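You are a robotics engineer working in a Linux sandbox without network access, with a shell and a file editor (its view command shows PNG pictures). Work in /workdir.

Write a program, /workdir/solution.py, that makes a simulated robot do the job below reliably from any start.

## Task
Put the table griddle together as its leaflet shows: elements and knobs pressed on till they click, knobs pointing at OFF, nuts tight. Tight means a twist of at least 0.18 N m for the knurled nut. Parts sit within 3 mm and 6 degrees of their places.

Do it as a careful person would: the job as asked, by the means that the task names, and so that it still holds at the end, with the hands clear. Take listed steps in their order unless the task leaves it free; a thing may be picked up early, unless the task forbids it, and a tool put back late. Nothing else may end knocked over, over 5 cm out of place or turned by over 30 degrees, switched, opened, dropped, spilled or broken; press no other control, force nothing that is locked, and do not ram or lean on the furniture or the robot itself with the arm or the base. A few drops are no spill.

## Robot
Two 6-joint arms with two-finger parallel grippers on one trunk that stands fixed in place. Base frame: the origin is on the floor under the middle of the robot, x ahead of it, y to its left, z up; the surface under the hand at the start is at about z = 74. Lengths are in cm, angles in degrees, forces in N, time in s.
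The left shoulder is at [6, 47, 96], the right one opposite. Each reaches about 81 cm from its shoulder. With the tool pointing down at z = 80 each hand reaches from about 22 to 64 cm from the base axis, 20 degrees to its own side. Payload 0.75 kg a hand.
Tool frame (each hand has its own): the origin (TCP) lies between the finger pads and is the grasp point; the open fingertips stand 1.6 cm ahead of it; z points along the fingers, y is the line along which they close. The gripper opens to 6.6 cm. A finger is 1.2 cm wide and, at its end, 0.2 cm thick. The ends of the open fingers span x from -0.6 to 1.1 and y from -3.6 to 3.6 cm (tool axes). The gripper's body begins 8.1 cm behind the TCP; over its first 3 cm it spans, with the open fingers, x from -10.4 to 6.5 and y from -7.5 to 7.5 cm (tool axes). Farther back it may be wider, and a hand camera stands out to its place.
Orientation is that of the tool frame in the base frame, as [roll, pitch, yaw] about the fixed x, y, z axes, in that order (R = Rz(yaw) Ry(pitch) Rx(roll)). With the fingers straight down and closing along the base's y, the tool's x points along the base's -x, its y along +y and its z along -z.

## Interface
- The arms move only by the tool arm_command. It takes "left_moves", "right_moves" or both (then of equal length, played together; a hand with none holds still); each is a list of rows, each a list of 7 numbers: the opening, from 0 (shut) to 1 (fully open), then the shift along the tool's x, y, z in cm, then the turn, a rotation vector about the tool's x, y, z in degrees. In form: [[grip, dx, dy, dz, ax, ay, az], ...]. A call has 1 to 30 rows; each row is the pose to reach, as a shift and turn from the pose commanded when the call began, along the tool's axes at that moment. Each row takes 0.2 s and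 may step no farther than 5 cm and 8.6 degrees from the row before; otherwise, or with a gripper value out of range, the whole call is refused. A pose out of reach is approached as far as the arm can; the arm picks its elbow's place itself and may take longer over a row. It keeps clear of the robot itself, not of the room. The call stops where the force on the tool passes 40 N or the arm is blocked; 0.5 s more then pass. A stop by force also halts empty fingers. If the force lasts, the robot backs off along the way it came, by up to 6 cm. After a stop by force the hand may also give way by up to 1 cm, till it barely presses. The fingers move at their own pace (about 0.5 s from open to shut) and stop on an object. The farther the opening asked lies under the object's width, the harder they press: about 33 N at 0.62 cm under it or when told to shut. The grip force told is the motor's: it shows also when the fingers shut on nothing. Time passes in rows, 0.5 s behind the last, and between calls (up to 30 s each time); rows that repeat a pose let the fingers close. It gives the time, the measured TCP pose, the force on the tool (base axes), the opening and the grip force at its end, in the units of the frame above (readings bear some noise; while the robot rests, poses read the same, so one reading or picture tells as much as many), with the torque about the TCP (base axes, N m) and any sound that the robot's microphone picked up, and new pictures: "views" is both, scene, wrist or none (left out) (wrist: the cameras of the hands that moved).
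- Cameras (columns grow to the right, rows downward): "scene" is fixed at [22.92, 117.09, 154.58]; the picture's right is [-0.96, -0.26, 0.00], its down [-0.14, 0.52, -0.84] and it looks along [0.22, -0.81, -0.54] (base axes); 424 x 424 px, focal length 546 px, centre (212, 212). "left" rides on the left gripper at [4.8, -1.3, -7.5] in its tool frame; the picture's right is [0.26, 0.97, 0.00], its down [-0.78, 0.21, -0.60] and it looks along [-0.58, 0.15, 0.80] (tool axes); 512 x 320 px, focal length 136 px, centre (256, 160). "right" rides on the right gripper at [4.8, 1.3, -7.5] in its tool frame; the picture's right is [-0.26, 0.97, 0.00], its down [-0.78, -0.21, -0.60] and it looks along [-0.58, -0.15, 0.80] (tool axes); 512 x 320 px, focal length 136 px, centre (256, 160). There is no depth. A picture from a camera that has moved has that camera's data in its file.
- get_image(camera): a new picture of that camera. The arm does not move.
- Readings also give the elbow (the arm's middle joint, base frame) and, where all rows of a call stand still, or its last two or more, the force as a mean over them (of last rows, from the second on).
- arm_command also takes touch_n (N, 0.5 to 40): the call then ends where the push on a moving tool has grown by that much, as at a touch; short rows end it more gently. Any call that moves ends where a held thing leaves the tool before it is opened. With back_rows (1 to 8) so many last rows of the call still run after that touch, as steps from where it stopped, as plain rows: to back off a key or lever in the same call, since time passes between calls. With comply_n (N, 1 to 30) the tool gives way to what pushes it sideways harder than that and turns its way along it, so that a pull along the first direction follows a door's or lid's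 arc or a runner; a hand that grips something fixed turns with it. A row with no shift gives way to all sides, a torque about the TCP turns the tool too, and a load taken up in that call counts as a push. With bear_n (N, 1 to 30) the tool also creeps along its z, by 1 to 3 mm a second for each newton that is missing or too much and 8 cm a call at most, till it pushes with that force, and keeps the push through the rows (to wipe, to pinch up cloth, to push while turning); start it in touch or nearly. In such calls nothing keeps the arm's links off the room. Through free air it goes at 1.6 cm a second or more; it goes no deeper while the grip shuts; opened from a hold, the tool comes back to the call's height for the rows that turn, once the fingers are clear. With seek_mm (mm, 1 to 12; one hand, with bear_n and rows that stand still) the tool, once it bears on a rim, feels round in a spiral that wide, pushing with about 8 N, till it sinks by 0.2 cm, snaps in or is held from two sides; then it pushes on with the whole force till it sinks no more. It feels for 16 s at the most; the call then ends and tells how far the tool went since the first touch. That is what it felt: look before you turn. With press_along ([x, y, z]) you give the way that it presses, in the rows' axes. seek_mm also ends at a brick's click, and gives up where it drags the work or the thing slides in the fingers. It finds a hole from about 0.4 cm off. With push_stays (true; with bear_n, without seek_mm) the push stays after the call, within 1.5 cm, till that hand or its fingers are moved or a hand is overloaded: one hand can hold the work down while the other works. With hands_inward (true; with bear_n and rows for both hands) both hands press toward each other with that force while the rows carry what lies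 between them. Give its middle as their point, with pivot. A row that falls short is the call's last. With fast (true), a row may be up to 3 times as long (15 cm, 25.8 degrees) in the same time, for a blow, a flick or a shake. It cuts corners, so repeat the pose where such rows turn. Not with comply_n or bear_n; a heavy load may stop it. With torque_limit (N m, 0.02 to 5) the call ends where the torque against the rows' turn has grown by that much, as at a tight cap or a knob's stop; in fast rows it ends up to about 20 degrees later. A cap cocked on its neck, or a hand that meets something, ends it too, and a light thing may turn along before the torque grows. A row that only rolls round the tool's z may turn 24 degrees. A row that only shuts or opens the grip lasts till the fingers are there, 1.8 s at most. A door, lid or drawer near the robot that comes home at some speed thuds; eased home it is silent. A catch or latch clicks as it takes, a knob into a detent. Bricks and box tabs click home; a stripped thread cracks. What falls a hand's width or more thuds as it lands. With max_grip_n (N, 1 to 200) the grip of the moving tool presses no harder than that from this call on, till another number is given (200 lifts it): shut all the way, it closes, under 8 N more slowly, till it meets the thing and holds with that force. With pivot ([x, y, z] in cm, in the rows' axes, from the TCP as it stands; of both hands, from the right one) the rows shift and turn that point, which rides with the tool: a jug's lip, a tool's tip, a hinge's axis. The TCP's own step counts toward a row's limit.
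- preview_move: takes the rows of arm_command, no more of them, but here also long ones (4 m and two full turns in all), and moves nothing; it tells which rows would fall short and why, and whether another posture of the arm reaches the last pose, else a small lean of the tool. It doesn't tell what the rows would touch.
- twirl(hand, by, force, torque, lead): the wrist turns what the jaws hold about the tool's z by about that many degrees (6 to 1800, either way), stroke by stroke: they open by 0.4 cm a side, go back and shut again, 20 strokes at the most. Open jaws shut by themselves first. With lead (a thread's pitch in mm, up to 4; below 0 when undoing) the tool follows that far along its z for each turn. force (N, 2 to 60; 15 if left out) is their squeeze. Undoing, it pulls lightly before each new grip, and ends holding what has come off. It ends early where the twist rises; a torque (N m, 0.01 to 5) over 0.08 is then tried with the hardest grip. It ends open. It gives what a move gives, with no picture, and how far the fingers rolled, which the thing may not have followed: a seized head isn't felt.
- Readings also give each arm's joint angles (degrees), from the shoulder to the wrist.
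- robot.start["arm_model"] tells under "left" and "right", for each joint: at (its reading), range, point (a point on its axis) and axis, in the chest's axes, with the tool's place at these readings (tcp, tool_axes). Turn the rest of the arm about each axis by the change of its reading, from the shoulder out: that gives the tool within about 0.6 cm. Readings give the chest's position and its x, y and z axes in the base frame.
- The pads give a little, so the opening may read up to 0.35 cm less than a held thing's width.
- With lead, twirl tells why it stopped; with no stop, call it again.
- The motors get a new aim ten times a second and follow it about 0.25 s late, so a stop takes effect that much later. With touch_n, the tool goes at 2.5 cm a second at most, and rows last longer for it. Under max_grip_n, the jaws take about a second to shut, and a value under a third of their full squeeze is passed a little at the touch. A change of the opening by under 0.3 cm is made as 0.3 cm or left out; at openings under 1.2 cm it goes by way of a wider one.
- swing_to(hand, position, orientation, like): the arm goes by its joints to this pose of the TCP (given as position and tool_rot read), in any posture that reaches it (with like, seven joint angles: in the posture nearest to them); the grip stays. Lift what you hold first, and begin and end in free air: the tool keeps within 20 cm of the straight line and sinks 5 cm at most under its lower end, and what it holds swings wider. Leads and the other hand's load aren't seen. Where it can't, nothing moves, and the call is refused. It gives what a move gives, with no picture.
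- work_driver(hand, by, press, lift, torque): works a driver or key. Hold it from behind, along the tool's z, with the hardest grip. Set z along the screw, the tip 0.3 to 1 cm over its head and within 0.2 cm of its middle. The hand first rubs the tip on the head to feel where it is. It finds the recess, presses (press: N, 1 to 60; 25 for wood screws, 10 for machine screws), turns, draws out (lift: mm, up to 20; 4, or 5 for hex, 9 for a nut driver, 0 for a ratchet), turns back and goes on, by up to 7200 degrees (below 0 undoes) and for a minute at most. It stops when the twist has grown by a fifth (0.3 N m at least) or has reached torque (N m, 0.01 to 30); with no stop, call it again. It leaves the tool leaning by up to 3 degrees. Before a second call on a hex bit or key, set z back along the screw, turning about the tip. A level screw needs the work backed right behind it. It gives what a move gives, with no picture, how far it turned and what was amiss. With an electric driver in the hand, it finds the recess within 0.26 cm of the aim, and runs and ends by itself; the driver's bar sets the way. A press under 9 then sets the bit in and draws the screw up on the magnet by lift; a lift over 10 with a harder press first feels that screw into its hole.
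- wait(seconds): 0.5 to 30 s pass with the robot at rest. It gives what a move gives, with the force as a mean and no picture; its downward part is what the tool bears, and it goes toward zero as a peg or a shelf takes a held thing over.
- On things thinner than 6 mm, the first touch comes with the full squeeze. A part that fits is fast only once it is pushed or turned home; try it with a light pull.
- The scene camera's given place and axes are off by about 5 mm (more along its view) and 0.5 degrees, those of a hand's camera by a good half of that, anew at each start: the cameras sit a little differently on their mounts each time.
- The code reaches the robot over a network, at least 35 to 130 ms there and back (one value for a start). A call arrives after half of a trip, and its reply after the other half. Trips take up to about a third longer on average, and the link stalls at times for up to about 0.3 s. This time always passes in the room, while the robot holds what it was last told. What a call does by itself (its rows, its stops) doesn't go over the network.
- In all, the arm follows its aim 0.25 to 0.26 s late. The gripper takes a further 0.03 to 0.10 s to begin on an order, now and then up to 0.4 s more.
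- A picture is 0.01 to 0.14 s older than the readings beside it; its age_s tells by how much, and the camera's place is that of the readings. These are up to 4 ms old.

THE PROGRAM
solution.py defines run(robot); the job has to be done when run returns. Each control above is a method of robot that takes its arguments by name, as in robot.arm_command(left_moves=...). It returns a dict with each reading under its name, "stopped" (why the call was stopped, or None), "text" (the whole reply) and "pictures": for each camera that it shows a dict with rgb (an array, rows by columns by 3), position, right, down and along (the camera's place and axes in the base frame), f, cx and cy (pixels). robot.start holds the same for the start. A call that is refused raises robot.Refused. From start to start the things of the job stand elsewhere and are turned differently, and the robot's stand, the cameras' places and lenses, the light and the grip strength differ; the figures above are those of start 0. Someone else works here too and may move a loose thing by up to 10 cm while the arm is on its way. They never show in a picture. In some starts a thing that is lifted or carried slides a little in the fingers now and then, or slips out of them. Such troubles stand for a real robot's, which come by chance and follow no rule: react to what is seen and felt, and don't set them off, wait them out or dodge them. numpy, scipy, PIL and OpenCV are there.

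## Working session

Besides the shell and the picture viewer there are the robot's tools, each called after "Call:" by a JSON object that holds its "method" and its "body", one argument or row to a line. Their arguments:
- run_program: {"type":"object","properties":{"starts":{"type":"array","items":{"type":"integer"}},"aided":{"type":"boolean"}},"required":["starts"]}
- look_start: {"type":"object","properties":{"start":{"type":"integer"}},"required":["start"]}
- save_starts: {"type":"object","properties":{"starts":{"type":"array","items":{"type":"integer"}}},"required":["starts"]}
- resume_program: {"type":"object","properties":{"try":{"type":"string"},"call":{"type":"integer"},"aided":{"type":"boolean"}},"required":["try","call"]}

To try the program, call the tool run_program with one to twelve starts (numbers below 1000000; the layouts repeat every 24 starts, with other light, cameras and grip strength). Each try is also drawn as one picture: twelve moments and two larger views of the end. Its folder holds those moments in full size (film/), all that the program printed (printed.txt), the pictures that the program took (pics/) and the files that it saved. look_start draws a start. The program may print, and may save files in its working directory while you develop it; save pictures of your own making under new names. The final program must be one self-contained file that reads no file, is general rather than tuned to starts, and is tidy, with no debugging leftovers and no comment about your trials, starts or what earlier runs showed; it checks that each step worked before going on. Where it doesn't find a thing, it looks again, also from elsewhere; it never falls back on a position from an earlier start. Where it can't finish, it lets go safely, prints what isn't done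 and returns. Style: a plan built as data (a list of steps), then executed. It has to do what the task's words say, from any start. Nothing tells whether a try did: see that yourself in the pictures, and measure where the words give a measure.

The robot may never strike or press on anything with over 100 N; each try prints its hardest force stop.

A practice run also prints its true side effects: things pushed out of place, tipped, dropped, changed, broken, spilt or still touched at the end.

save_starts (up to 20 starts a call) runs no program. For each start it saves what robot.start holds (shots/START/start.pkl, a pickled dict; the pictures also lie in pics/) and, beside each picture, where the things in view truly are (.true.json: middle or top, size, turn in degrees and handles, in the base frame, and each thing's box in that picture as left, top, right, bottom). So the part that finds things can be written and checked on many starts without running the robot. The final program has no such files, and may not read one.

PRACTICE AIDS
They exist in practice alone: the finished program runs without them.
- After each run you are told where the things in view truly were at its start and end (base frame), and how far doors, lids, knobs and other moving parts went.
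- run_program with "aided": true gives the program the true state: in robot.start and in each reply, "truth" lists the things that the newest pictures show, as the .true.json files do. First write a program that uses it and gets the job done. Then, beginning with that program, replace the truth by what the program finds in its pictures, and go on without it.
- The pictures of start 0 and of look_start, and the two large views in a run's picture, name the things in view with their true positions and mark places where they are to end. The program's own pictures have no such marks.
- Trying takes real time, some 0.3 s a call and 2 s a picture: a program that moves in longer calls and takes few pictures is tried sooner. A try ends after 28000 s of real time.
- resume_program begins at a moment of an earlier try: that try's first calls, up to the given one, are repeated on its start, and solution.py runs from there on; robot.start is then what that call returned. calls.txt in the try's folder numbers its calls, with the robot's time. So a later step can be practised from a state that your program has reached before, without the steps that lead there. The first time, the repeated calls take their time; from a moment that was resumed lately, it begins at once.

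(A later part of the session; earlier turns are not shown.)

```bash
cd /workdir/dev && cat src/f_arm.py src/g_kinds.py src/i_planner.py
```

```text
# --------------------------------------------------------------------------------------
# The arms. Poses are where the tool truly is; aims are the joint angles it is told.
# --------------------------------------------------------------------------------------

ROW_CM, ROW_DEGREES, ROW_ROLL, ROWS_PER_CALL = 4.8, 8.3, 23.0, 30
ROLL = np.eye(6)[5]
STIFFNESS = np.array([105.0, 460.0, 395.0, 135.0, 80.0, 18.0])  # N cm for each degree

# Friction leaves each joint about this far from its aim after it moved up or down its range.
# The arm's weight adds a sag that grows as it reaches out.
LAGS = np.array([(-0.13, 0.08, 0.13, -0.12, -0.3, -0.13), (0.13, 1.6, 0.6, 0.17, 0.08, 0.13)])
SAG = np.array([0.0, 0.6, 0.34, 0.0, 0.0, 0.0])
RUN_UP = np.array([0.3, 0.0, 0.6, 0.4, 0.3, 0.4])


class Trouble(Exception):
    """A step did not work out as planned."""


class Missing(Trouble):
    """A thing is not seen where it was."""

    def __init__(self, thing):
        super().__init__(f"the {thing.name} is not seen where it should be")
        self.thing = thing


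class Impasse(Trouble):
    """Trying again would not help."""


class Arm:
    def __init__(self, robot, hand):
        self.robot, self.hand = robot, hand
        self.side = 1 if hand == "left" else -1
        self.friction = LAGS.copy()
        self.mishaps = []
        self.opening = OPEN
        self.load = self.held = self.gripped = self.origin = None
        self.clicks = 0
        self.read(robot.start)
        self.aim, self.aim_known = self.joints, False
        picture = Picture(robot.start["pictures"][hand])
        self.known = Calibration(hand, inverse(tool_pose(hand, self.joints)) @ picture.pose)

    def read(self, reply):
        pose = shift(*reply[self.hand + "_position"])
        pose[:3, :3] = Rotation.from_euler("xyz", reply[self.hand + "_tool_rot"], True).as_matrix()
        self.joints = joints_for(self.hand, pose)
        self.width = reply[self.hand + "_grip_width"]
        self.clicks += "snap" in reply["text"] or "click" in reply["text"]
        self.force = np.array(reply[self.hand + "_contact_force"])  #D

    @property
    def pose(self):
        return tool_pose(self.hand, self.joints + self.known.offsets)

    @property
    def lags(self):
        return self.lags_at(self.joints)

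    def lags_at(self, joints):
        return self.friction + SAG * max(joints[1] / 60, 0) ** 3

    def joints_at(self, poses):
        return joints_for(self.hand, poses) - self.known.offsets

    def margin(self, poses):
        return joint_margin(self.joints_at(poses))

    def picture(self, masked=True):
        picture = Picture(self.robot.get_image(camera=self.hand)["pictures"][self.hand])
        picture.hand, picture.joints = self.hand, self.joints
        picture.pose = self.known.camera(self.joints)
        if masked:
            picture.covered = finger_mask(picture, self.known.mount, self.width)
        picture.n = self.robot._n  #D
        return picture

    def lose_aim(self):
        """Rows count from the last aim. After a stop, that is only known roughly."""
        self.aim = np.clip(self.joints - self.lags.mean(axis=0), JOINT_LOW, JOINT_HIGH)
        self.aim_known = False

    def fix_aim(self):
        """In free air, sets the aim anew."""
        if not self.aim_known:
            pose = tool_pose(self.hand, self.aim)
            like = np.insert(self.aim * (-self.side, 1, 1, -self.side, 1, -self.side), 2, 0)
            angles = Rotation.from_matrix(pose[:3, :3]).as_euler("xyz", degrees=True)
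            try:
                self.read(self.robot.swing_to(hand=self.hand, position=pose[:3, 3].tolist(),
                                              orientation=angles.tolist(), like=like.tolist()))
            except self.robot.Refused:
                return
            self.aim_known = True

    def line(self, start, end, speed):
        """Joint readings, a row apart, that take the tool straight from one to another."""
        first, last = tool_pose(self.hand, start), tool_pose(self.hand, end)
        swing = norm((jacobian(self.hand, (start + end) / 2) @ (end - start))[3:])
        rows = int(max(norm((last - first)[:3, 3]) / (0.2 * speed), swing / 7.5)) + 1
        steps = np.r_[0.4, np.ones(rows - 1), 0.5, 0.15] if rows > 2 else np.ones(rows)
        path = []
        for part in np.cumsum(steps) / steps.sum():
            between = start + part * (end - start)
            pose = tool_pose(self.hand, between)
            pose[:3, 3] = (first + part * (last - first))[:3, 3]
            joints = between + wrap(joints_for(self.hand, pose) - between)
            path.append(np.clip(joints, JOINT_LOW, JOINT_HIGH))
        return path

    def aims_for(self, path, least=0.02):
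        """The aims that draw the joints along a path in spite of their friction."""
        aims, aim, reached = [], self.aim, self.joints
        for joints in path:
            moves = np.abs(joints - reached) > least
            aim = np.where(moves, joints - np.where(joints > reached, *self.lags_at(joints)), aim)
            reached = np.where(moves, joints, reached)
            aims.append(aim)
        return aims

    def track(self, *poses, speed=20.0):
        """The aims that go straight from pose to pose through free air."""
        path = [self.joints]
        for pose in poses:
            path += self.line(path[-1], self.joints_at(pose), speed)
        return self.aims_for(path[1:] + path[-1:])

    def move(self, *poses, speed=20.0, opening=None):
        self.play(self.track(*poses, speed=speed), opening)

    def glide(self, poses, speed):
        """Goes along closely spaced poses, speeding up and slowing down gently."""
        poses = np.array([self.pose, *poses])
        steps = [to_twist(inverse(a) @ b) for a, b in zip(poses, poses[1:])]
        rows = np.cumsum([0] + [max(norm(step[:3]) / (0.2 * speed), norm(step[3:]) / 7, 1e-6) for step in steps])
        paces = np.r_[0.25, 0.5, 0.75, np.ones(max(int(rows[-1]) - 2, 0)), 0.75, 0.5, 0.25, 0]
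        times = np.cumsum(paces) / paces.sum() * rows[-1]
        self.play(self.aims_for(np.array([np.interp(times, rows, joint) for joint in self.joints_at(poses).T]).T))

    def play(self, aims, opening=None):
        if opening is not None:
            self.opening = opening
        play_together({self: aims})

    def grip(self, opening):
        self.play([self.aim] * 2, opening)

    def slopes(self, point):
        """How a point of the tool shifts, and the tool turns, for one degree of each joint."""
        slopes = adjoint(shift(*-point)) @ jacobian(self.hand, self.joints + self.known.offsets)
        return np.kron(np.eye(2), self.pose[:3, :3]) @ slopes

    def error(self, pose, point):
        """The shift of a point of the tool, and the turn, that would take it to a pose."""
        now = self.pose
        return np.r_[carry(pose, point) - carry(now, point), to_twist(pose @ inverse(now))[3:]]

    def strain(self, force, point=BITE):
        """How far the aims must lie beyond the joints to put a force on a point of the tool."""
        return self.slopes(point)[:3].T @ force / RAD / STIFFNESS

    def downward(self, point):
        """The joint steps that lower a point of the tool by one cm while the elbow rests."""
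        slopes = self.slopes(point) * np.c_[[1, 1, 1, 0.02, 0.02, 0.1]] * (1, 1, 0, 1, 1, 1)
        return -np.linalg.pinv(slopes, 1e-5)[:, 2]

    def approach(self, pose, point=BITE, clear=0.0, beyond=0.0):
        """Comes down on a pose precisely: every joint takes a run-up and slows down.

        Over the last clear cm the way is straight down. Beyond is for feeling what lies there.
        """
        goal, down = self.joints_at(pose), self.downward(point)
        ways = np.where(down < -0.02, -1, 1)
        path = [self.joints - down * max(clear + 0.6 + self.error(pose, point)[2], 0)]
        for left in (1, 1, 0.65, 0.4, 0.2, 0.07, 0):
            path.append(goal - down * (clear + 0.7 * left) - ways * RUN_UP * left)
        for left in np.linspace(1, 0, int(np.ceil((clear + beyond) / 0.22)) + 1)[1:]:
            path.append(goal + down * (beyond - (clear + beyond) * left ** 1.4))
        self.play(self.aims_for(path, 1e-6))
        if not beyond:
            slot = (ways < 0) * 1, range(6)
            self.friction[slot] += 0.3 * np.clip(self.joints - self.aim - self.lags[slot], -0.3, 0.3)
        note(3, "approach", self.error(pose, point), "lag", self.joints - self.aim, "F", self.force)  #D

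    def arrive(self, pose, clear):
        """Approaches a pose, and again if the first time leaves the fingers off their place."""
        drift = np.zeros(3)
        for _ in range(3):
            self.approach(shift(*drift) @ pose, clear=clear)
            error = self.error(pose, BITE)[:3]
            if norm(error) > 1.0:
                raise Trouble("the hand does not get to its place")
            if norm(error * (0.5, 0.5, 1)) < 0.17:
                return
            drift += 0.4 * error

    def ramp(self, steps, rows):
        """Moves the aims on by some steps, evenly."""
        self.play(list(np.linspace(self.aim, self.aim + steps, rows + 1)[1:]))

    def relax(self):
        """Stops pushing."""
        self.ramp(self.joints - self.lags.mean(axis=0) - self.aim, 2)

    def bear(self, force, point=BITE):
        """Presses down with about this force on what the tool touches."""
        strain = self.strain(-force * UP, point)
        self.ramp(self.joints + strain - np.where(strain > 0, *self.lags) - self.aim, 4)

    def sway(self, force):
        """Leans to all sides in turn, and twists a little to and fro."""
        angles = np.arange(12) * np.pi / 3
        self.play([self.aim + self.strain(force * np.array([np.cos(angle), np.sin(angle), 0]))
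                   + ROLL * 0.7 * force * np.sin(angle / 2) for angle in angles] + [self.aim])


def play_together(tracks):
    """Sends aims for one arm or both. Rows too long for one step are split."""
    arms, rows = list(tracks), [np.array([arm.aim for arm in tracks])]
    for row in range(max(map(len, tracks.values()))):
        ahead = [np.clip([track[min(row, len(track) - 1)] for track in tracks.values()],
                         JOINT_LOW - 0.6, JOINT_HIGH + 0.6)]
        while ahead:
            steps = [to_twist(inverse(tool_pose(arm.hand, old)) @ tool_pose(arm.hand, new))
                     for arm, old, new in zip(arms, rows[-1], ahead[-1])]
            if all(norm(step[:3]) < ROW_CM and norm(step[3:]) < (ROW_DEGREES if norm(step[:5]) > 1e-6 else ROW_ROLL)
                   for step in steps):
                rows.append(ahead.pop())
            else:
                ahead.append((rows[-1] + ahead[-1]) / 2)
    for first in range(1, len(rows), ROWS_PER_CALL):
        batch, moves = np.array(rows[first:first + ROWS_PER_CALL]), {}
        for arm, aims in zip(arms, np.swapaxes(batch, 0, 1)):
            back, grip = inverse(tool_pose(arm.hand, arm.aim)), min(arm.opening / OPEN, 1.0)
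            moves[arm.hand + "_moves"] = [
                np.r_[grip, to_twist(back @ tool_pose(arm.hand, aim))].tolist() for aim in aims]
        reply = arms[0].robot.arm_command(**moves)
        for arm, aim in zip(arms, batch[-1]):
            arm.read(reply)
            arm.aim = aim
            if reply["stopped"] or f"{arm.hand} hand out of reach" in reply["text"]:
                arm.lose_aim()
        if reply["stopped"]:
            raise Trouble(f"the arm stopped ({reply['stopped']})")
# --------------------------------------------------------------------------------------
# The kinds of things: how each is recognised, gripped and fitted.
# --------------------------------------------------------------------------------------

ANY = (-9, 9)


@dataclass
class Grip:
    """The tool's pose in a thing's frame. A skewed grip turns the thing square as it closes."""
    pose: np.ndarray
    width: float
    cost: float = 0.0
    skew: float = 0.0
    up: np.ndarray = field(default_factory=UP.copy)

    def square(self):
        point = carry(self.pose, BITE)
        return Grip(shift(*point) @ turn(*-self.skew * self.up) @ shift(*-point) @ self.pose, self.width)

    @property
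    def opening(self):
        angle = abs(self.skew) * RAD
        return min(self.width / np.cos(angle) + 2.2 * np.tan(angle) + 1.3, OPEN)


@dataclass(eq=False)
class Kind:
    shape: Shape
    period: float = 360.0       # the turn after which it looks the same; 0 if it is round
    sure: float = 0.55          # a fit of this quality leaves no doubt
    tints: tuple = (ANY,) * 3   # the ranges of its tint
    bites: tuple = ()           # x, y, height of the fingertips, yaw, width, cost
    lean: float = 48.0          # how far the tool may lean in a grip
    entry: float = 0.0          # how far above its seat it first meets the base
    play: float = 0.08          # how far off it may be and still go in
    rim: float = 0.0            # how far above its seat the fingertips have to stay
    fixing: str = "lay"         # lay, click or screw
    bulk: float = 1.0           # how hard it is to find a spot to set it down
    toppled: tuple = ()         # the postures in which it may lie after a fall, with their bites

    @property
    def bed(self):
        """How far it has to sink at its seat's mouth to show that it is going in."""
        return 0.33 if self.fixing == "screw" else np.clip(0.4 * self.entry, 0.33, 0.45)

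    def yaws(self):
        return np.arange(0, 360, self.period or 20)

    def drop(self, grip_pose):
        """How far above its seat the fingers have to let go of it."""
        return max(self.rim - carry(grip_pose, TIPS)[:, 2].min(), 0)

    def postures(self):
        return [np.eye(4)] + [posture for posture, _ in self.toppled]

    def grips(self, skews=(0,), posture=0):
        """The grips for one of its postures."""
        grips, is_round = [], not self.period and not posture
        for (x, y, height, yaw, width, cost), side, lean, skew in itertools.product(
                self.toppled[posture - 1][1] if posture else self.bites, self.yaws() if is_round else (0, 180),
                np.arange(-self.lean, self.lean + 1, 6), (0,) if is_round else skews):
            bite = BITE * (0.2 if self.fixing == "screw" else 1, 1, 1)
            pose = flat_pose(x, y, 0, yaw + side + skew) @ turn(y=lean) @ DOWN @ shift(*-bite)
            pose = inverse(self.postures()[posture]) @ raised(pose, height - carry(pose, TIPS)[:, 2].min())
            grips.append(Grip(pose, width, cost + (lean / 24) ** 2 + abs(skew) / 6, skew, self.postures()[posture][2, :3]))
        return grips


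def rest_shape():
    shape = slab_shape(3.5, 0.7, 1.17, step=0.2)
    shape.samples[shape.samples[:, 2] > 1.16, 7] = LIT
    return shape


def plate_kind(ribbed):
    return Kind(plate_shape(ribbed), 360, 0.58, ((-9, -0.1), ANY, ANY),
                [(0, -5.69, 0.95, 0, 0.6, 0)], 42, DECK - LEDGE, bulk=6)


def guard_kind(half):
    return Kind(guard_shape(half), 180, 0.5, lean=36, entry=DECK - GROOVE, play=0.06, bulk=20,
                bites=[(x, 0, 4.6, 0, 0.27, abs(x) / 4) for x in (0, -3, 3)])


KINDS = {
    "base": Kind(base_shape()),
    "leaflet": Kind(leaflet_shape(), bulk=20),
    "rack": Kind(rack_shape(), 360, 0.47, bulk=20),
    "flat plate": plate_kind(False),
    "ribbed plate": plate_kind(True),
    "heating element": Kind(element_shape(), 360, 0.62, ((-9, 0), ANY, ANY),
                            [(0, 0.1, 0.45, 90, 3.6, 0)], 42, 0.65, 0.06, fixing="click", bulk=6),
    "side handle": Kind(slab_shape(1.7, 4.8, 1.4, DARK, (-3.2, 0, 3.2)), 180, 0.56,
                        ((-9, -0.2), (0.12, 9), ANY),
                        [(0, y, 0.75, 90, 3.4, abs(y)) for y in (0, -2.5, 2.5)], 48, 2.5, 0.06, 1.45),
    "grease cup": Kind(cup_shape(), 180, 0.56, ((-9, -0.2), ANY, ANY),
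                       [(0, 0, 1.75, 0, 3.4, 0), (0, 0, 1.75, 90, 5.2, 0.5)], 42, DECK - WELL),
    "pin block": Kind(slab_shape(1.38, 3.2, 2.1, EITHER, (-2, 2), DARK), 180, 0.6,
                      ((-0.4, 0.5), (0.1, 9), (0.15, 9)),
                      [(0, y, 0.9, 90, 2.76, abs(y) / 2) for y in (0, -1.5, 1.5)]),
    "ceramic rest": Kind(rest_shape(), 180, 0.6, ((0.12, 9), (-0.12, 0.12), (-0.15, 0.15)),
                         [(x, 0, 0.55, 0, 1.4, abs(x) / 2) for x in (0, -2, 2)], 48, 0.6, 0.12, 0.62, bulk=1.5),
    "knob": Kind(knob_shape(), 360, 0.53, ((-9, -0.3), ANY, ANY),
                 [(0, 0, 1.2, 90, 0.9, 0), (0, 0, 1.2, 0, 3.13, 0.7)], 42, 0.9, 0.06, fixing="click"),
    "lock pin": Kind(pin_shape(), 0, 0.57, (ANY, ANY, (0.2, 9)),
                     [(0, 0, 2.05, 0, 1.56, 0)], 48, 1.7, rim=1.75,
                     toppled=[(shift(-2.6, 0, 0.78) @ turn(y=90), [(0, 0, 0.2, 0, 1.56, 0)])]),
    "knurled nut": Kind(nut_shape(), 0, 0.52, (ANY, (-0.2, 0.2), (-0.25, 0.25)),
                        [(0, 0, 0.35, 0, 2.54, 0)], 48, 1.1, 0.06, fixing="screw"),
    "short guard": guard_kind(6.0),
    "long guard": guard_kind(12.5),
}

# What the table holds besides the base and the guards in their rack; one plate is ribbed.
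INVENTORY = {"rack": 1, "flat plate": 2, "heating element": 2, "side handle": 2, "grease cup": 1,
             "pin block": 1, "ceramic rest": 2, "knob": 3, "lock pin": 2, "knurled nut": 2}
# --------------------------------------------------------------------------------------
# Choosing arms, grips and places. Costs are infinite where something can't be done.
# --------------------------------------------------------------------------------------

SKEWS = (0, -14, 14, -28, 28, -42, 42, -55, 55)
HOP_COST, SLIDE_COST = 5.0, 5.0


@dataclass
class Choice:
    """A way to take a thing: straight to its goal, or first to a spot on the way."""
    cost: float = np.inf
    arm: Arm = None
    grip: Grip = None
    spot: np.ndarray = None


def reach_costs(arm, tools):
    farther = tools.copy()
    farther[..., :3, 3] += 0.4 * unit((tools[..., :3, 3] - SHOULDERS[arm.hand]) * LEVEL)
    joints = arm.joints_at(farther)
    margin = np.minimum(joint_margin(joints), arm.margin(raised(tools, 5)))
    margin[tools[..., 2, 2] > -0.55] = 0
    near = (margin > 0) & (tools[..., 0, 3] - 12 * tools[..., 0, 2] < 32)
    margin[near] = np.minimum(margin[near], 12 * (trunk_gap(arm.hand, joints[near]) - 0.9))
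    cost = 4 * np.exp(-np.abs(margin) / 5) + (joints[..., 5] / 220) ** 2
    for pose in arm.mishaps:
        cost += 3 * (np.abs((tools - pose) * (5, 5, 5, 0.5)).max(axis=(-1, -2)) < 1)
    return np.where(margin > 0, cost, np.inf)


def grip_costs(arm, poses, grips, relief=None, slack=None):
    """What each grip costs with the thing at each pose. Slack is how far the fingers open."""
    tools = np.asarray(poses)[:, None] @ np.array([grip.pose for grip in grips])
    costs = reach_costs(arm, tools)
    openings = np.array([grip.opening if slack is None else grip.width + slack for grip in grips])
    for opening in set(openings) if relief else ():
        chosen, fingers = np.isfinite(costs) & (openings == opening), finger_points(opening)
        inside, near, close = (relief.depth(tools[chosen], fingers, margin) for margin in (-0.25, 0.25, 1.0))
        blocked = (inside > (0 if slack is None else 0.3)) | (relief.depth(tools[chosen], BODY_POINTS, 1.0) > -0.5)
        crowding = 4 * np.clip(near, 0, 2) + np.clip(close, 0, 2)
        costs[chosen] += np.where(blocked, np.inf, crowding * (1.0 if slack is None else 0.15))
    return costs


class Goal:
    """Where a thing is to go, and what each arm's grips cost there."""

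    def __init__(self, arms, kind, pose, relief, yaws=None):
        self.relief, self.options = relief, {}
        grips = [grip for grip in kind.grips() if kind.fixing != "screw" or grip.pose[2, 2] < -0.999]
        self.poses = np.array([raised(pose, kind.drop(grips[0].pose)) @ turn(z=yaw) for yaw in yaws or kind.yaws()])
        upright = len(grips)
        grips += [grip for posture in range(len(kind.toppled)) for grip in kind.grips(posture=posture + 1)]
        for arm in arms:
            costs = grip_costs(arm, self.poses, grips, relief, 0.2).min(axis=0)
            costs += [grip.cost for grip in grips]
            best = [k for rank, k in enumerate(np.argsort(costs))
                    if np.isfinite(costs[k]) and (rank < 40 or k >= upright)]
            if best:
                self.options[arm] = [grips[k] for k in best], costs[best]

    def from_poses(self, poses, relief):
        """The best choice for taking the thing here from each of some poses."""
        choices = [Choice()] * len(poses)
        for arm, (grips, there) in self.options.items():
            for k, costs in enumerate(grip_costs(arm, poses, grips, relief) + there):
                if costs.min() < choices[k].cost:
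                    choices[k] = Choice(costs.min(), arm, grips[costs.argmin()])
        return choices


def free_spots(world, thing, relief, posture):
    """Poses at which a thing can be set down: on the table, or on the flat plate once it is in."""
    rng = np.random.default_rng(0)
    outline = carry(posture, thing.kind.shape.samples[::2, :3]) * LEVEL
    spots = np.array([flat_pose(x, y, TABLE, rng.uniform(0, 360))
                      for x in np.arange(23, 72, 1.2) for y in np.arange(-56, 56, 1.2)])
    spots = spots[world.in_work_area(carry(spots, outline), 1.8).all(axis=1)
                  & (relief.depth(spots, outline, 2.25) < 0.05)]
    flat, ribbed = (world.named(name)[0] for name in ("flat plate", "ribbed plate"))
    if flat.seat is not None:
        upper = np.array([flat.pose @ flat_pose(x, y, DECK - LEDGE, rng.uniform(0, 360))
                          for x in np.arange(-5, 5.1, 0.25) for y in np.arange(-3, 4.1, 0.7)])
        spots = np.concatenate([spots, upper[~ribbed.covers(carry(upper, outline), 0).any(axis=1)
                                             & (relief.depth(upper, outline, 1.0) < 0.5)]])
    return spots @ posture


def choose_hop(arms, world, thing, goal, ghosts=()):
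    """The best way to set a thing down where it is easier to take on. Ghosts keep places free."""
    present = world.relief(thing)
    future = Relief([other for other in world.things if other is not thing] + list(ghosts))
    grips, best = thing.kind.grips(SKEWS, thing.lie), Choice()
    places = np.concatenate([free_spots(world, thing, future, thing.kind.postures()[k]) for k in {0, thing.lie}])
    for arm in arms:
        here = grip_costs(arm, [thing.pose], grips, present)[0] + [grip.cost for grip in grips]
        usable = [k for k in np.argsort(here) if here[k] < here.min() + 8]
        usable = usable[:10] + usable[10::len(usable) // 40 + 1]
        spots = places
        for relief in (None, future) if usable and len(spots) else ():
            onward = np.array([choice.cost for choice in goal.from_poses(spots, relief)])
            apart = np.linalg.norm(spots[:, :2, 3] - goal.poses[0, :2, 3], axis=1)
            way = np.linalg.norm(spots[:, :2, 3] - thing.pose[:2, 3], axis=1)
            onward = np.minimum(onward, 30 + 0.3 * apart) + 0.015 * (way + apart)
            costs = grip_costs(arm, spots, [grips[k].square() for k in usable], relief)
            costs += here[usable] + onward[:, None]
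            spot, grip = np.unravel_index(costs.argmin(), costs.shape)
            if relief and costs.min() + HOP_COST < best.cost:
                best = Choice(costs.min() + HOP_COST, arm, grips[usable[grip]], spots[spot])
            spots = spots[np.argsort(costs.min(axis=1))[:60]]
    return best


def slide_path(start, end, step=2.5):
    """Poses of the base on its way over the table; its ends move by a step at most."""
    swing, way = wrap(yaw_of(end) - yaw_of(start)), (end - start)[:2, 3]
    count = int((norm(way) + abs(swing) * RAD * 14) / step) + 1
    return [flat_pose(*(start[:2, 3] + part * way), start[2, 3], yaw_of(start) + part * swing)
            for part in np.linspace(0, 1, count + 1)[1:]]


def in_the_way(world, end):
    """The things that the base would hit, or leave no room to grip, on its way to a pose."""
    ghosts = [Thing("base", pose) for pose in slide_path(world.base.pose, end, 4)]
    body = np.array([(14.1, 9.85, 0), (17.55, 4.75, MIDDLE)])
    found = []
    for thing in [thing for thing in world.things[1:] if thing.seat is None]:
        checks = [(ghost, thing.kind.shape.samples[::4, :3], 1.2) for ghost in ghosts]
        checks += [(ghosts[-1], [(x, y, 0)], 2.9) for x, y, *_ in thing.kind.bites[:1]]
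        for ghost, points, margin in checks if norm((thing.pose - end)[:2, 3]) < 42 else ():
            x, y, _ = carry(inverse(ghost.pose) @ thing.pose, points).T[:, :, None]
            if ((np.abs(x) < body[:, 0] + margin) & (np.abs(y - body[:, 2]) < body[:, 1] + margin)).any():
                found.append(thing)
                break
    return found


def seat_costs(arms, world, poses, seats):
    """What it costs to bring parts to some seats, with the base at each of some poses."""
    costs = np.zeros(len(poses))
    for name, seat in seats:
        kind, by_arm = KINDS[name], []
        grips = [grip for grip in kind.grips() if grip.cost < (0.01 if kind.fixing == "screw" else 3.5)]
        grips = grips[::1 if kind.period else 3]
        for arm in arms:
            there = grip_costs(arm, poses @ seat, grips) + [grip.cost for grip in grips]
            away = min(norm((thing.pose[:3, 3] - SHOULDERS[arm.hand])[:2]) for thing in world.named(name))
            by_arm.append(there.min(axis=1) + (away > 68) * kind.bulk * HOP_COST)
        costs += np.minimum(np.min(by_arm, axis=0), 200)
    return costs


def choose_work_pose(arms, world, seats, later):
    """Where the base should stand for some seats; if it can be, for the later ones too."""
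    facing = 90 * np.sign(yaw_of(world.base.pose))
    poses = [flat_pose(x, y, TABLE, facing + yaw) for x in np.arange(33, 52, 1.2)
             for y in np.arange(-12, 9, 1.5) for yaw in range(-30, 31, 5)]
    corners = [(x, y, 0) for x in (-14.1, 14.1) for y in (-9.85, 9.85)]
    poses = np.array([world.base.pose] + [pose for pose in poses
                                          if world.in_work_area(carry(pose, corners), 0.5).all()])
    costs, then = (seat_costs(arms, world, poses, some) for some in (seats, later))
    costs += np.minimum(then, then.min() + SLIDE_COST)
    costs[1:] += SLIDE_COST
    best = costs[0], 0
    for k in np.argsort(costs):
        if costs[k] < best[0]:
            clearing = sum(0.6 * thing.kind.bulk ** 3 for thing in in_the_way(world, poses[k]))
            best = min(best, (costs[k] + clearing, k))
    note(1, "work pose", poses[best[1]][:2, 3], yaw_of(poses[best[1]]), best[0], costs[best[1]], costs.min(), costs[0])  #D
    return poses[best[1]], poses[then.argmin() if later else best[1]]
```

```bash
cd /workdir/dev && cat src/h_world.py src/j_survey.py; cat lib.py; cat rec.py
```

```text
# --------------------------------------------------------------------------------------
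# What is known about the table and the things on it.
# --------------------------------------------------------------------------------------


@dataclass(eq=False)
class Thing:
    name: str
    pose: np.ndarray
    seat: np.ndarray = None     # its pose in the base's frame, once it is fitted
    home: np.ndarray = None     # where it stood before it was moved out of the way
    # How it is raised and tilted from standing on the table; None while that is not known.
    posture: np.ndarray = field(default_factory=shift)

    @property
    def kind(self):
        return KINDS[self.name]

    @property
    def middle(self):
        return carry(self.pose, self.kind.shape.samples[:, :3].mean(axis=0))

    @property
    def lie(self):
        """Which of its kind's postures it is nearest to."""
        return int(np.argmax([posture[2, :3] @ self.pose[2, :3] for posture in self.kind.postures()]))

    @property
    def resting_pose(self):
        if self.posture is None:
            return self.pose
        level = self.pose @ inverse(self.posture)
        return flat_pose(*level[:2, 3], TABLE, yaw_of(level)) @ self.posture

    def covers(self, points, margin):
        """Whether points lie over the thing's outline, grown by a margin."""
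        outline = self.kind.shape.samples[:, :2]
        inside = carry(inverse(self.pose), points)[..., :2]
        return ((inside > outline.min(axis=0) - margin)
                & (inside < outline.max(axis=0) + margin)).all(axis=-1)


class Relief:
    """The height of everything on the table, shrunk or grown sideways by several margins."""
    CELL, LOW, SIZE = 0.25, np.array([0.0, -80.0]), (420, 640)

    def __init__(self, things):
        heights = np.full(self.SIZE, TABLE, np.float32)
        hulls = [carry(thing.pose, hull) for thing in things for hull in thing.kind.shape.hulls()]
        for hull in sorted(hulls, key=lambda hull: hull[:, 2].max()):
            cells = np.round((hull[:, :2] - self.LOW) / self.CELL)[:, ::-1].astype(np.int32)
            cv2.fillConvexPoly(heights, cv2.convexHull(cells), hull[:, 2].max())
        self.maps = {0: heights}

    def depth(self, poses, points, margin):
        """How far the lowest of some points, carried by each pose, lies under the relief."""
        if margin not in self.maps:
            size = 2 * round(abs(margin) / self.CELL) + 1
            disc = cv2.getStructuringElement(cv2.MORPH_ELLIPSE, (size, size))
            self.maps[margin] = (cv2.dilate if margin > 0 else cv2.erode)(self.maps[0], disc)
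        points = carry(poses, points)
        cells = np.round((points[..., :2] - self.LOW) / self.CELL).astype(int)
        cells = np.clip(cells, 0, np.array(self.SIZE) - 1)
        return (self.maps[margin][cells[..., 0], cells[..., 1]] - points[..., 2]).max(axis=-1)


class World:
    def __init__(self):
        self.things = []
        self.corner = None

    def named(self, name):
        return [thing for thing in self.things if thing.name == name]

    @property
    def base(self):
        return self.things[0]

    def put(self, thing, pose):
        """Notes where a thing is. What is fitted to the base goes along with it."""
        thing.pose = pose
        for other in self.things:
            if thing is self.base and other.seat is not None:
                other.pose = pose @ other.seat

    def relief(self, *without):
        return Relief([thing for thing in self.things if thing not in without])

    def in_work_area(self, points, margin):
        """Whether points are over the part of the table that belongs to this job."""
        x, y, _ = np.moveaxis(carry(inverse(self.corner), points), -1, 0)
        right = max([rack.pose[1, 3] - 6 for rack in self.named("rack")], default=-99)
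        return (x > margin) & (x < 60) & (y < -margin) & (points[..., 1] > right + margin)

    def fit(self, picture, thing, doubt, pose=None):
        """Fits a thing to a picture, near the given pose or where it was last seen."""
        back = inverse(picture.pose)
        others = [(other.kind.shape, back @ other.pose) for other in self.things
                  if other is not thing and other.name != "leaflet"]
        pose = thing.pose if pose is None else pose
        shaded = thing.posture is None or self.base.covers(pose[:3, 3], 2.0)
        if thing.posture is not None:
            doubt = moved_spread(inverse(thing.posture), doubt)
        return locate(picture, thing.kind.shape, back @ pose, doubt, others, shaded)

    def judge(self, pictures, thing):
        """Refines a guess in the two pictures that show it best; returns the mean quality."""
        kind = thing.kind
        points = carry(thing.pose, kind.shape.samples[::len(kind.shape.samples) // 30, :3])
        pictures = sorted(pictures, key=lambda p: -np.mean(TopView.sharpness(p, points) ** 0.25))[:2]
        large = thing.name in ("flat plate", "ribbed plate", "rack")
        turns = kind.period or tilt_of(thing.pose) > 45
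        doubt = spread(0.35, 0.35, 0.1, 0.2, 0.2, 4 if large else 10 if turns else 0.1)
        step = 90 if "plate" in thing.name else 180 if thing.name in ("knob", "rack") else 360
        low, high = np.array(kind.tints).T
        tints = [tint(p, kind.shape, inverse(p.pose) @ thing.pose) for p in pictures]
        if not any(((low < value) & (value < high)).all() for value in tints):
            return 0.0
        options = [[self.fit(picture, thing, doubt, thing.pose @ turn(z=yaw)) for picture in pictures]
                   for yaw in range(0, 360, step)]
        fits = max(options, key=lambda fits: sum(fit.quality for fit in fits))
        best = np.argmax([fit.quality for fit in fits])
        thing.pose = pictures[best].pose @ fits[best].pose
        for picture in pictures:
            picture.forget()
        return np.mean([fit.quality for fit in fits])

    def candidates(self, view, name, count, posture):
        """Things of a kind that a top view shows outside the known ones, with their quality."""
        kind, found = KINDS[name], []
        span = 90 if "plate" in name else 360 if tilt_of(posture) else kind.period
        on_table = posture[2, 3] < FLOOR
        known = self.things if on_table else self.named(name)
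        for pose, _ in itertools.islice(view.guesses(kind.shape, span, posture), 300):
            sure = [thing for quality, thing in found if quality > kind.sure]
            if len(found) >= (count + 1 if len(sure) >= count else count + 6):
                break
            if (self.in_work_area(carry(pose, kind.shape.samples[:, :3]), -0.7).all()
                    and (on_table or self.base.covers(pose[:3, 3], 0))
                    and not any(thing.covers(pose[:3, 3], 0.5) for thing in known + sure)):
                thing = Thing(name, pose, posture=posture)
                quality = self.judge(view.pictures, thing)
                if quality:
                    found.append((quality, thing))
        note(2, "candidates", name, [(round(float(q), 2), *t.pose[:2, 3].round(1).tolist()) for q, t in found])  #D
        return found


def ribbing(pictures, plate):
    """How strongly a plate's face is striped at the pitch of the ribs."""
    x, y = np.meshgrid(np.arange(-48, 48) * 1.263 / 12, np.linspace(-3.5, 3.5, 12))
    points = carry(plate.pose, np.stack([x, y, np.full_like(x, 0.66)], axis=-1))
    strength = 0.0
    for picture in sorted(pictures, key=lambda p: -TopView.sharpness(p, points).min())[:3]:
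        face = sample(picture.rgb, picture.project(carry(inverse(picture.pose), points)))
        spectrum = np.abs(np.fft.rfft(np.gradient(np.log(face.mean(axis=(0, 2)) + 8))))
        strength += spectrum[8] + spectrum[16]
    return strength
# --------------------------------------------------------------------------------------
# Moving about and looking: calibrating the arms and finding the things.
# --------------------------------------------------------------------------------------

PEEP = 1.3  # the opening at which the fingers hide least
TABLE_VIEWS = ((32, 36), (44, 36), (56, 36), (68, 36), (77, 32), (64, 20), (50, 20), (37, 20), (32, 4))
# Shift of the target from the base's middle, distance, roll, lean outward and sideways.
BASE_VIEWS = ((-3, 3, 21, 40, 0, 0), (-3, 0, 19, 110, 20, 15), (-3, 5, 21, 40, 35, -15),
              (-4, 0, 19, -20, 10, 18), (-3, 4, 22, -70, 25, -12))


class Surveyor:
    def __init__(self, robot):
        self.robot, self.world = robot, World()
        self.arms = [Arm(robot, hand) for hand in HANDS]

    def other(self, arm):
        return self.arms[arm is self.arms[0]]

    def lift_needed(self, arm, poses, opening, gap):
        """How far poses must be raised for the hand and its load to clear everything by a gap."""
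        points = [BODY_POINTS, finger_points(opening)]
        if arm.load:
            points.append(carry(arm.held, arm.load.kind.shape.samples[::3, :3]))
        depth = self.world.relief(arm.load).depth(poses, np.vstack(points), 1.0 if gap < 1 else 2.0)
        return np.maximum(depth + gap, 0)

    def route(self, arm, pose, opening):
        """Poses that lead to a pose: up, across over everything in the way, and down."""
        start = arm.pose
        line = np.array([tool_pose(arm.hand, joints + arm.known.offsets)
                         for joints in arm.line(arm.joints, arm.joints_at(pose), 6)])
        lifts = self.lift_needed(arm, line, max(opening, arm.width), 1.8)
        if not lifts.any():
            return [pose]
        level = (line[:, 2, 3] + lifts)[lifts > 0].max()
        return [raised(end, max(level - end[2, 3], 0)) for end in (start, pose)] + [pose]

    def carrying_route(self, arm, pose):
        """Poses that keep a load low, and as far as can be off the table's edge and other things."""
        line = tool_pose(arm.hand, np.array([arm.joints] + arm.line(arm.joints, arm.joints_at(pose), 7))
                         + arm.known.offsets)
        aside = unit(np.cross((pose - arm.pose)[:3, 3], UP))
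        bow = np.minimum(1.5 * np.sin(np.linspace(0, np.pi, len(line))), 1)[:, None] * aside
        outline, routes = carry(arm.held, arm.load.kind.shape.samples[::3, :3]), []
        for width in (0, -3, 3, -6, 6, -10, 10, -15, 15):
            poses = line.copy()
            poses[:, :3, 3] += width * bow
            steps = np.linalg.norm(np.diff(carry(poses, outline)[..., :2], axis=0), axis=-1).max(axis=1)
            way = np.r_[0, np.cumsum(steps)]
            least = poses[:, 2, 3] - 20 + self.lift_needed(arm, raised(poses, -20), arm.width, 1.8)
            least[[0, -1]] = np.maximum(least, poses[:, 2, 3])[[0, -1]]
            poses[:, 2, 3] = (least - 1.2 * np.maximum(np.abs(way - way[:, None]) - 1, 0)).max(axis=1)
            middles = carry(poses, outline).mean(axis=1)
            risk = 1 + (middles[:, 2] - TABLE) / 3 * (1 + 2 * sum(
                ~self.world.in_work_area(middles, margin) for margin in (0, 2, 4, 6, 8, 10, 12)))
            routes.append((risk[1:] @ steps + 1e3 * np.maximum(1 - arm.margin(poses), 0).sum()
                           + 1e4 * np.maximum(1 - trunk_gap(arm.hand, arm.joints_at(poses)), 0).sum(), poses))
        return [*min(routes, key=lambda route: route[0])[1], pose]

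    def park(self, arm):
        pose = shift(30, 48 * arm.side, 98) @ DOWN
        if norm((arm.pose - pose)[:3, 3]) > 4:
            arm.move(*self.route(arm, pose, arm.opening))

    def travel(self, arm, pose, opening=None):
        """Takes a hand to a pose in free air, once the other hand is out of its way."""
        self.park(self.other(arm))
        opening = arm.opening if opening is None else opening
        if arm.load:
            arm.glide(self.carrying_route(arm, pose), 10)
        else:
            arm.move(*self.route(arm, pose, opening), opening=opening)
        arm.fix_aim()

    def view(self, arm, target, distance, roll=None, lean=0, aside=0):
        """A picture of a point, past the fingers; None if the arm can't get there."""
        bearing = np.arctan2(*(np.array(target) - SHOULDERS[arm.hand])[1::-1]) / RAD
        roll = -bearing - 15 * arm.side if roll is None else roll
        for angle in range(lean, 70, 3):
            pose = (flat_pose(*target, bearing) @ turn(x=aside) @ turn(y=-angle) @ turn(z=roll)
                    @ DOWN @ shift(-3.0, 0, 7.5 - distance))
            if arm.margin(pose) > 3:
                self.travel(arm, raised(pose, self.lift_needed(arm, pose, PEEP, 2.0)), PEEP)
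                return arm.picture()
        return None

    def close_looks(self, point):
        """Two pictures of a point from nearby."""
        arm = min(self.arms, key=lambda arm: norm(point - SHOULDERS[arm.hand]))
        pictures = [self.view(arm, point, 15, roll, lean) for roll, lean in ((0, 0), (60, 20))]
        return [picture for picture in pictures if picture]

    def overview(self, point):
        """A picture of the table around a point from each hand."""
        pictures = [self.view(arm, point + (0, 9 * arm.side, 0), 27) for arm in self.arms]
        return [picture for picture in pictures if picture]

    def find_cameras(self):
        """Finds from the open fingers where each camera truly sits on its hand."""
        for arm in self.arms:
            arm.fix_aim()
            pictures = [arm.picture(masked=False)]
            self.park(arm)
            pictures.append(arm.picture(masked=False))
            arm.move(flat_pose(44, 28 * arm.side, 94, -15 * arm.side) @ DOWN)
            pictures.append(arm.picture(masked=False))
            fits = [finger_fit(picture, arm.known.mount, arm.width, 1.2) for picture in pictures]
            note(1, "mount", [(round(f.quality, 2), inverse(f.pose)[:3, 3]) for f in fits])  #D
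            arm.known.mount = inverse(max(fits, key=lambda fit: fit.quality).pose)

    def find_base(self):
        """Finds the base roughly, in the scene picture or else in the hands' pictures."""
        shape, found = KINDS["base"].shape, []
        for arm, x, y in [(None, 0, 0)] + [(arm, x, y * arm.side) for x, y in ((50, 8), (56, -4), (40, 16))
                                           for arm in self.arms]:
            if arm:
                picture = self.view(arm, (x, y, TABLE + DECK), 28)
            else:
                picture = Picture(self.robot.get_image(camera="scene")["pictures"]["scene"])
            guesses = TopView([picture], 0.6, (20, -50), (95, 50)).guesses(shape, 360)
            for (pose, _), yaw in itertools.product(itertools.islice(guesses, 2), (0, 180)):
                fit = locate(picture, shape, inverse(picture.pose) @ pose @ turn(z=yaw),
                             spread(1, 1, 0.6, *[2 if arm else 0.5] * 2, 3))
                found.append((fit.quality, picture.pose @ fit.pose))
            quality, pose = max(found, key=lambda entry: entry[0])
            note(1, "base", quality, pose[:3, 3], yaw_of(pose))  #D
            if quality > 0.57:
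                return flat_pose(*pose[:2, 3], TABLE, yaw_of(pose))
        raise Impasse("the base was not found")

    def calibrate(self, pictures, landmarks, scale):
        """Corrects the joint readings so that all pictures agree on where the landmarks stand."""
        known, sightings = {arm.hand: arm.known for arm in self.arms}, []
        for picture in pictures:
            for number, thing in enumerate(landmarks):
                expected = inverse(picture.pose) @ thing.pose
                if (norm(expected[:3, 3]) < 42
                        and Outline(picture, thing.kind.shape, expected).share > (0.8 if number else 0.3)):
                    wrist = inverse(known[picture.hand].mount @ expected) @ shift(z=-10)
                    doubt = moved_spread(wrist, spread(0.9, 0.9, 0.6, 2.5, 2.5, 3)) * scale ** 2
                    fit = self.world.fit(picture, thing, doubt)
                    if fit.quality > 0.55:
                        sightings.append((picture.hand, picture.joints, number, fit))
            picture.forget()
        poses = [flat_pose(*thing.pose[:2, 3], TABLE, yaw_of(thing.pose)) for thing in landmarks]
        misfits = calibrate(known, sightings, poses)
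        for thing, pose in zip(landmarks, poses):
            self.world.put(thing, pose)
        for picture in pictures:
            picture.pose = known[picture.hand].camera(picture.joints)
        hands = [sighting[0] for sighting, misfit in zip(sightings, misfits) if misfit < 4]
        note(1, "calibrate", len(misfits), [hands.count(h) for h in HANDS], np.median(misfits), *[k.offsets for k in known.values()], poses[0][:2, 3], yaw_of(poses[0]))  #D
        return min(hands.count(hand) for hand in HANDS) >= 3

    def sweep(self, arm, roll=None):
        """Pictures of the table on one arm's side."""
        middle = self.world.base.pose[1, 3]
        pictures = [self.view(arm, (x, middle + y * arm.side, TABLE), 27, roll) for x, y in TABLE_VIEWS]
        return [picture for picture in pictures if picture]

    def find_surroundings(self, pictures):
        world, view = self.world, TopView(pictures, 0.8, (10, -66), (100, 75))
        world.corner = next(view.guesses(table_shape(), 24))[0]
        stands = (pose for pose, _ in view.guesses(KINDS["leaflet"].shape, 24)
                  if pose[0, 3] > world.base.pose[0, 3] + 11 and abs(pose[1, 3] - world.base.pose[1, 3]) < 15)
        world.things += [Thing("leaflet", pose) for pose in itertools.islice(stands, 1)]
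        note(1, "corner", world.corner[:2, 3], yaw_of(world.corner), "leaflet", (world.things[-1].pose - world.corner)[:2, 3], yaw_of(world.things[-1].pose))  #D

    def find(self, view, name, count, postures=(np.eye(4),)):
        """Adds up to so many things of a kind. Doubtful ones are looked at from nearby."""
        found = []
        candidates = [entry for posture in postures for entry in self.world.candidates(view, name, count, posture)]
        for quality, thing in sorted(candidates, key=lambda entry: -entry[0]):
            if len(found) < count and not any(other.covers(thing.pose[:3, 3], 0) for other in found):
                if 0.28 < quality < thing.kind.sure:
                    quality = self.world.judge(self.close_looks(thing.pose[:3, 3]), thing)
                    note(1, "close look", name, quality, thing.pose[:2, 3])  #D
                if quality > thing.kind.sure:
                    found.append(thing)
                    self.world.things.append(thing)
        return found

    def survey(self):
        """Calibrates the arms and finds all the parts."""
        world, pictures = self.world, []
        self.find_cameras()
        world.things = [Thing("base", self.find_base())]
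        for arm in self.arms[::-1]:
            pictures += self.sweep(arm)
            for x, y, distance, roll, lean, aside in BASE_VIEWS:
                target = world.base.pose[:3, 3] + (x, y * arm.side, DECK)
                pictures.append(self.view(arm, target, distance, roll * arm.side, lean, aside * arm.side))
        pictures = [picture for picture in pictures if picture]
        if not [self.calibrate(pictures, [world.base], scale) for scale in (1.0, 0.25)][-1]:
            raise Trouble("the hands' cameras do not agree on where the base is")
        self.find_surroundings(pictures)
        for roll in (70, -70, None):
            view = TopView(pictures)
            for name, count in INVENTORY.items():
                if len(world.named(name)) < count:
                    self.find(view, name, count - len(world.named(name)))
            missing = [name for name, count in INVENTORY.items() if len(world.named(name)) < count]
            if not missing or roll is None:
                break
            pictures += [picture for arm in self.arms for picture in self.sweep(arm, roll)]
        if missing:
            raise Trouble("not found: " + ", ".join(missing))
        note(1, "ribbing", [ribbing(pictures, plate) for plate in world.named("flat plate")])  #D
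        max(world.named("flat plate"), key=lambda plate: ribbing(pictures, plate)).name = "ribbed plate"
        self.calibrate(pictures, [thing for thing in world.things if thing.name in (
            "base", "flat plate", "ribbed plate", "heating element", "side handle")], 0.2)
        for thing in world.things[1:]:
            if thing.name != "leaflet":
                world.judge(pictures, thing)
        rack = world.named("rack")[0].pose
        world.things += [Thing(name, rack @ shift(x, y, RACK_FLOOR), posture=shift(z=RACK_FLOOR))
                         for name, x, y in RACK_SLOTS]
        keep("survey", things=[(t.name, t.pose) for t in world.things], corner=world.corner)  #D
import os,glob
os.environ['OMP_NUM_THREADS']=os.environ['OPENBLAS_NUM_THREADS']='1'
for _f in sorted(glob.glob('/workdir/dev/src/[a-y]_*.py')): exec(compile(open(_f).read(),_f,'exec'))
exec(open("/workdir/dev/rec.py").read())
from data import *
import time
np.set_printoptions(precision=2,suppress=True,linewidth=170)
def draw(pic,items,scale=3,crop=None,gamma=.8):
    im=cv2.resize((255*np.minimum(pic.rgb/255,1)**gamma).astype(np.uint8),None,fx=scale,fy=scale,interpolation=cv2.INTER_CUBIC)
    for it in items:
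        o=Outline(pic,*it)
        for p,t in zip(o.pixels,o.tones):
            x,y=(p*scale-.5).astype(int); im[y:y+2,x:x+2]=(0,255,0) if t==0 else (255,0,0) if t<0 else (0,128,255)
    if crop is not None: x0,y0,x1,y1=[int(max(0,c)*scale) for c in crop]; im=im[y0:y1,x0:x1]
    return im
class Replay:
    """moves return the readings that went with the next recorded picture"""
    def __init__(s,run):
        L=calls(run);fix=lambda r:dict(r,pictures={c:dec(p) for c,p in r.get('pictures',{}).items()})
        s.start=fix(L[0][2]);s.seq=[];last=s.start;s._n=0;s.fix=fix
        for n,k,r in L[1:]:
            if n=='get_image': s.seq.append((last,r))
            elif 'clock' in r: last=r
    def get_image(s,camera): r=s.seq.pop(0)[1];s._n=r.get('n',0);return s.fix(r)
    def arm_command(s,**k): return s.seq[0][0]
    swing_to=arm_command
def topmap(world,extra=(),sc=5):
    im=np.full((75*sc,120*sc,3),40,np.uint8);P=lambda p:np.c_[(60-p[:,1])*sc,(90-p[:,0])*sc].astype(np.int32)
    cv2.polylines(im,[P(carry(world.corner,[(60,0,0),(0,0,0),(0,-120,0)]))],0,(255,255,255))
    for s in SHOULDERS.values():
        for r in (58,68): cv2.circle(im,tuple(P(s[None])[0].tolist()),r*sc,(70,70,120))
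    for t,c in [(t,(200,200,0)) for t in world.things]+[(t,(0,160,255)) for t in extra]:
        for h in t.kind.shape.hulls(): cv2.polylines(im,[cv2.convexHull(P(carry(t.pose,h)))],1,c)
    return im
view=None
def getw(st):
    w=restore(f'/workdir/dev/w/{st}.pkl');return w[0] if isinstance(w,tuple) else w
import pickle as _pk, time as _time, traceback as _tb, os as _os
np.set_printoptions(precision=2,suppress=True,linewidth=250)
_R=[]
class Rec:
    """records calls; pictures go to the stream as PNG"""
    def __init__(s,robot,n=0):
        s._r=robot;s.start=robot.start;s.Refused=robot.Refused;s._f=open('calls.pkl','wb');s._n=n;s._log('start',{},robot.start);s.clock=0;s._t=open('log.txt','w');_R[:]=[s]
    def _log(s,n,k,r):
        r=dict(r,n=s._n);r['pictures']={c:dict(p,rgb=cv2.imencode('.png',np.asarray(p['rgb']))[1]) for c,p in (r.get('pictures') or {}).items()}
        _pk.dump((n,k,r),s._f);s._f.flush()
    def __reduce__(s): return (int,())
    def __getattr__(s,n):
        if n.startswith('__'): raise AttributeError(n)
        def f(**k):
            try: r=getattr(s._r,n)(**k)
            except Exception as e: s._n+=1;note(0,'REFUSED',n,e);raise
            s._n+=1;s.clock=r.get('clock',s.clock);s._log(n,k,r)
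            extra=[l for l in r.get('text','').split('\n') if l.strip() and not l.startswith(('clock','left_','right_','chest','left joints','right joints','stops so far','stopped in'))] if n!='get_image' else []
            if r.get('stopped') or extra: note(1,'SAID',n,r.get('stopped') or '',extra)
            return r
        return f
def note(level,*a):
    a=[round(float(x),2) if isinstance(x,(float,np.floating)) else x for x in a]
    if _R: s=_R[0];print(level,f'[{s._n} {s.clock:.0f}s]',*a,file=s._t,flush=True)
    elif level<=globals().get('LOGLEVEL',1): print(*a)
def keep(what,**k):
    if _R: _pk.dump(('data:'+what,k,{'n':_R[0]._n}),_R[0]._f)
class _P(_pk.Pickler):
    def persistent_id(s,o):
        if isinstance(o,type) and globals().get(o.__name__) is o: return o.__name__
class _U(_pk.Unpickler):
    def persistent_load(s,n): return globals()[n]
def checkpoint(worker,step):
    note(0,'== step',step,'cpu',_time.process_time())
    _P(open(f'state_{step}.pkl','wb')).dump((worker,step,_R[0]._n))
def restore(path): return _U(open(path,'rb')).load()
def resume(robot,path):
    w,step,n=restore(path);robot._n=n;w.robot=robot
    for a in w.arms: a.robot=robot;a.read(robot.start) if a.hand+'_position' in robot.start else 0
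    return w,step

def logfit(self,picture,thing,doubt,fit):
    note(2, "measure", thing.name, "q", fit.quality, "share", fit.share, "surprise", fit.surprise, to_twist(inverse(thing.pose) @ picture.pose @ fit.pose), "sd", np.sqrt(np.diag(fit.covariance)))
    keep("fit", n=picture.n, name=thing.name, pose=fit.pose, q=fit.quality, expected=inverse(picture.pose) @ thing.pose, doubt=doubt, cam=picture.pose, hand=picture.hand, mount=[a.known.mount for a in self.arms], width=[a.width for a in self.arms], others=[(t.name, t.pose) for t in self.world.things if t is not thing])
```

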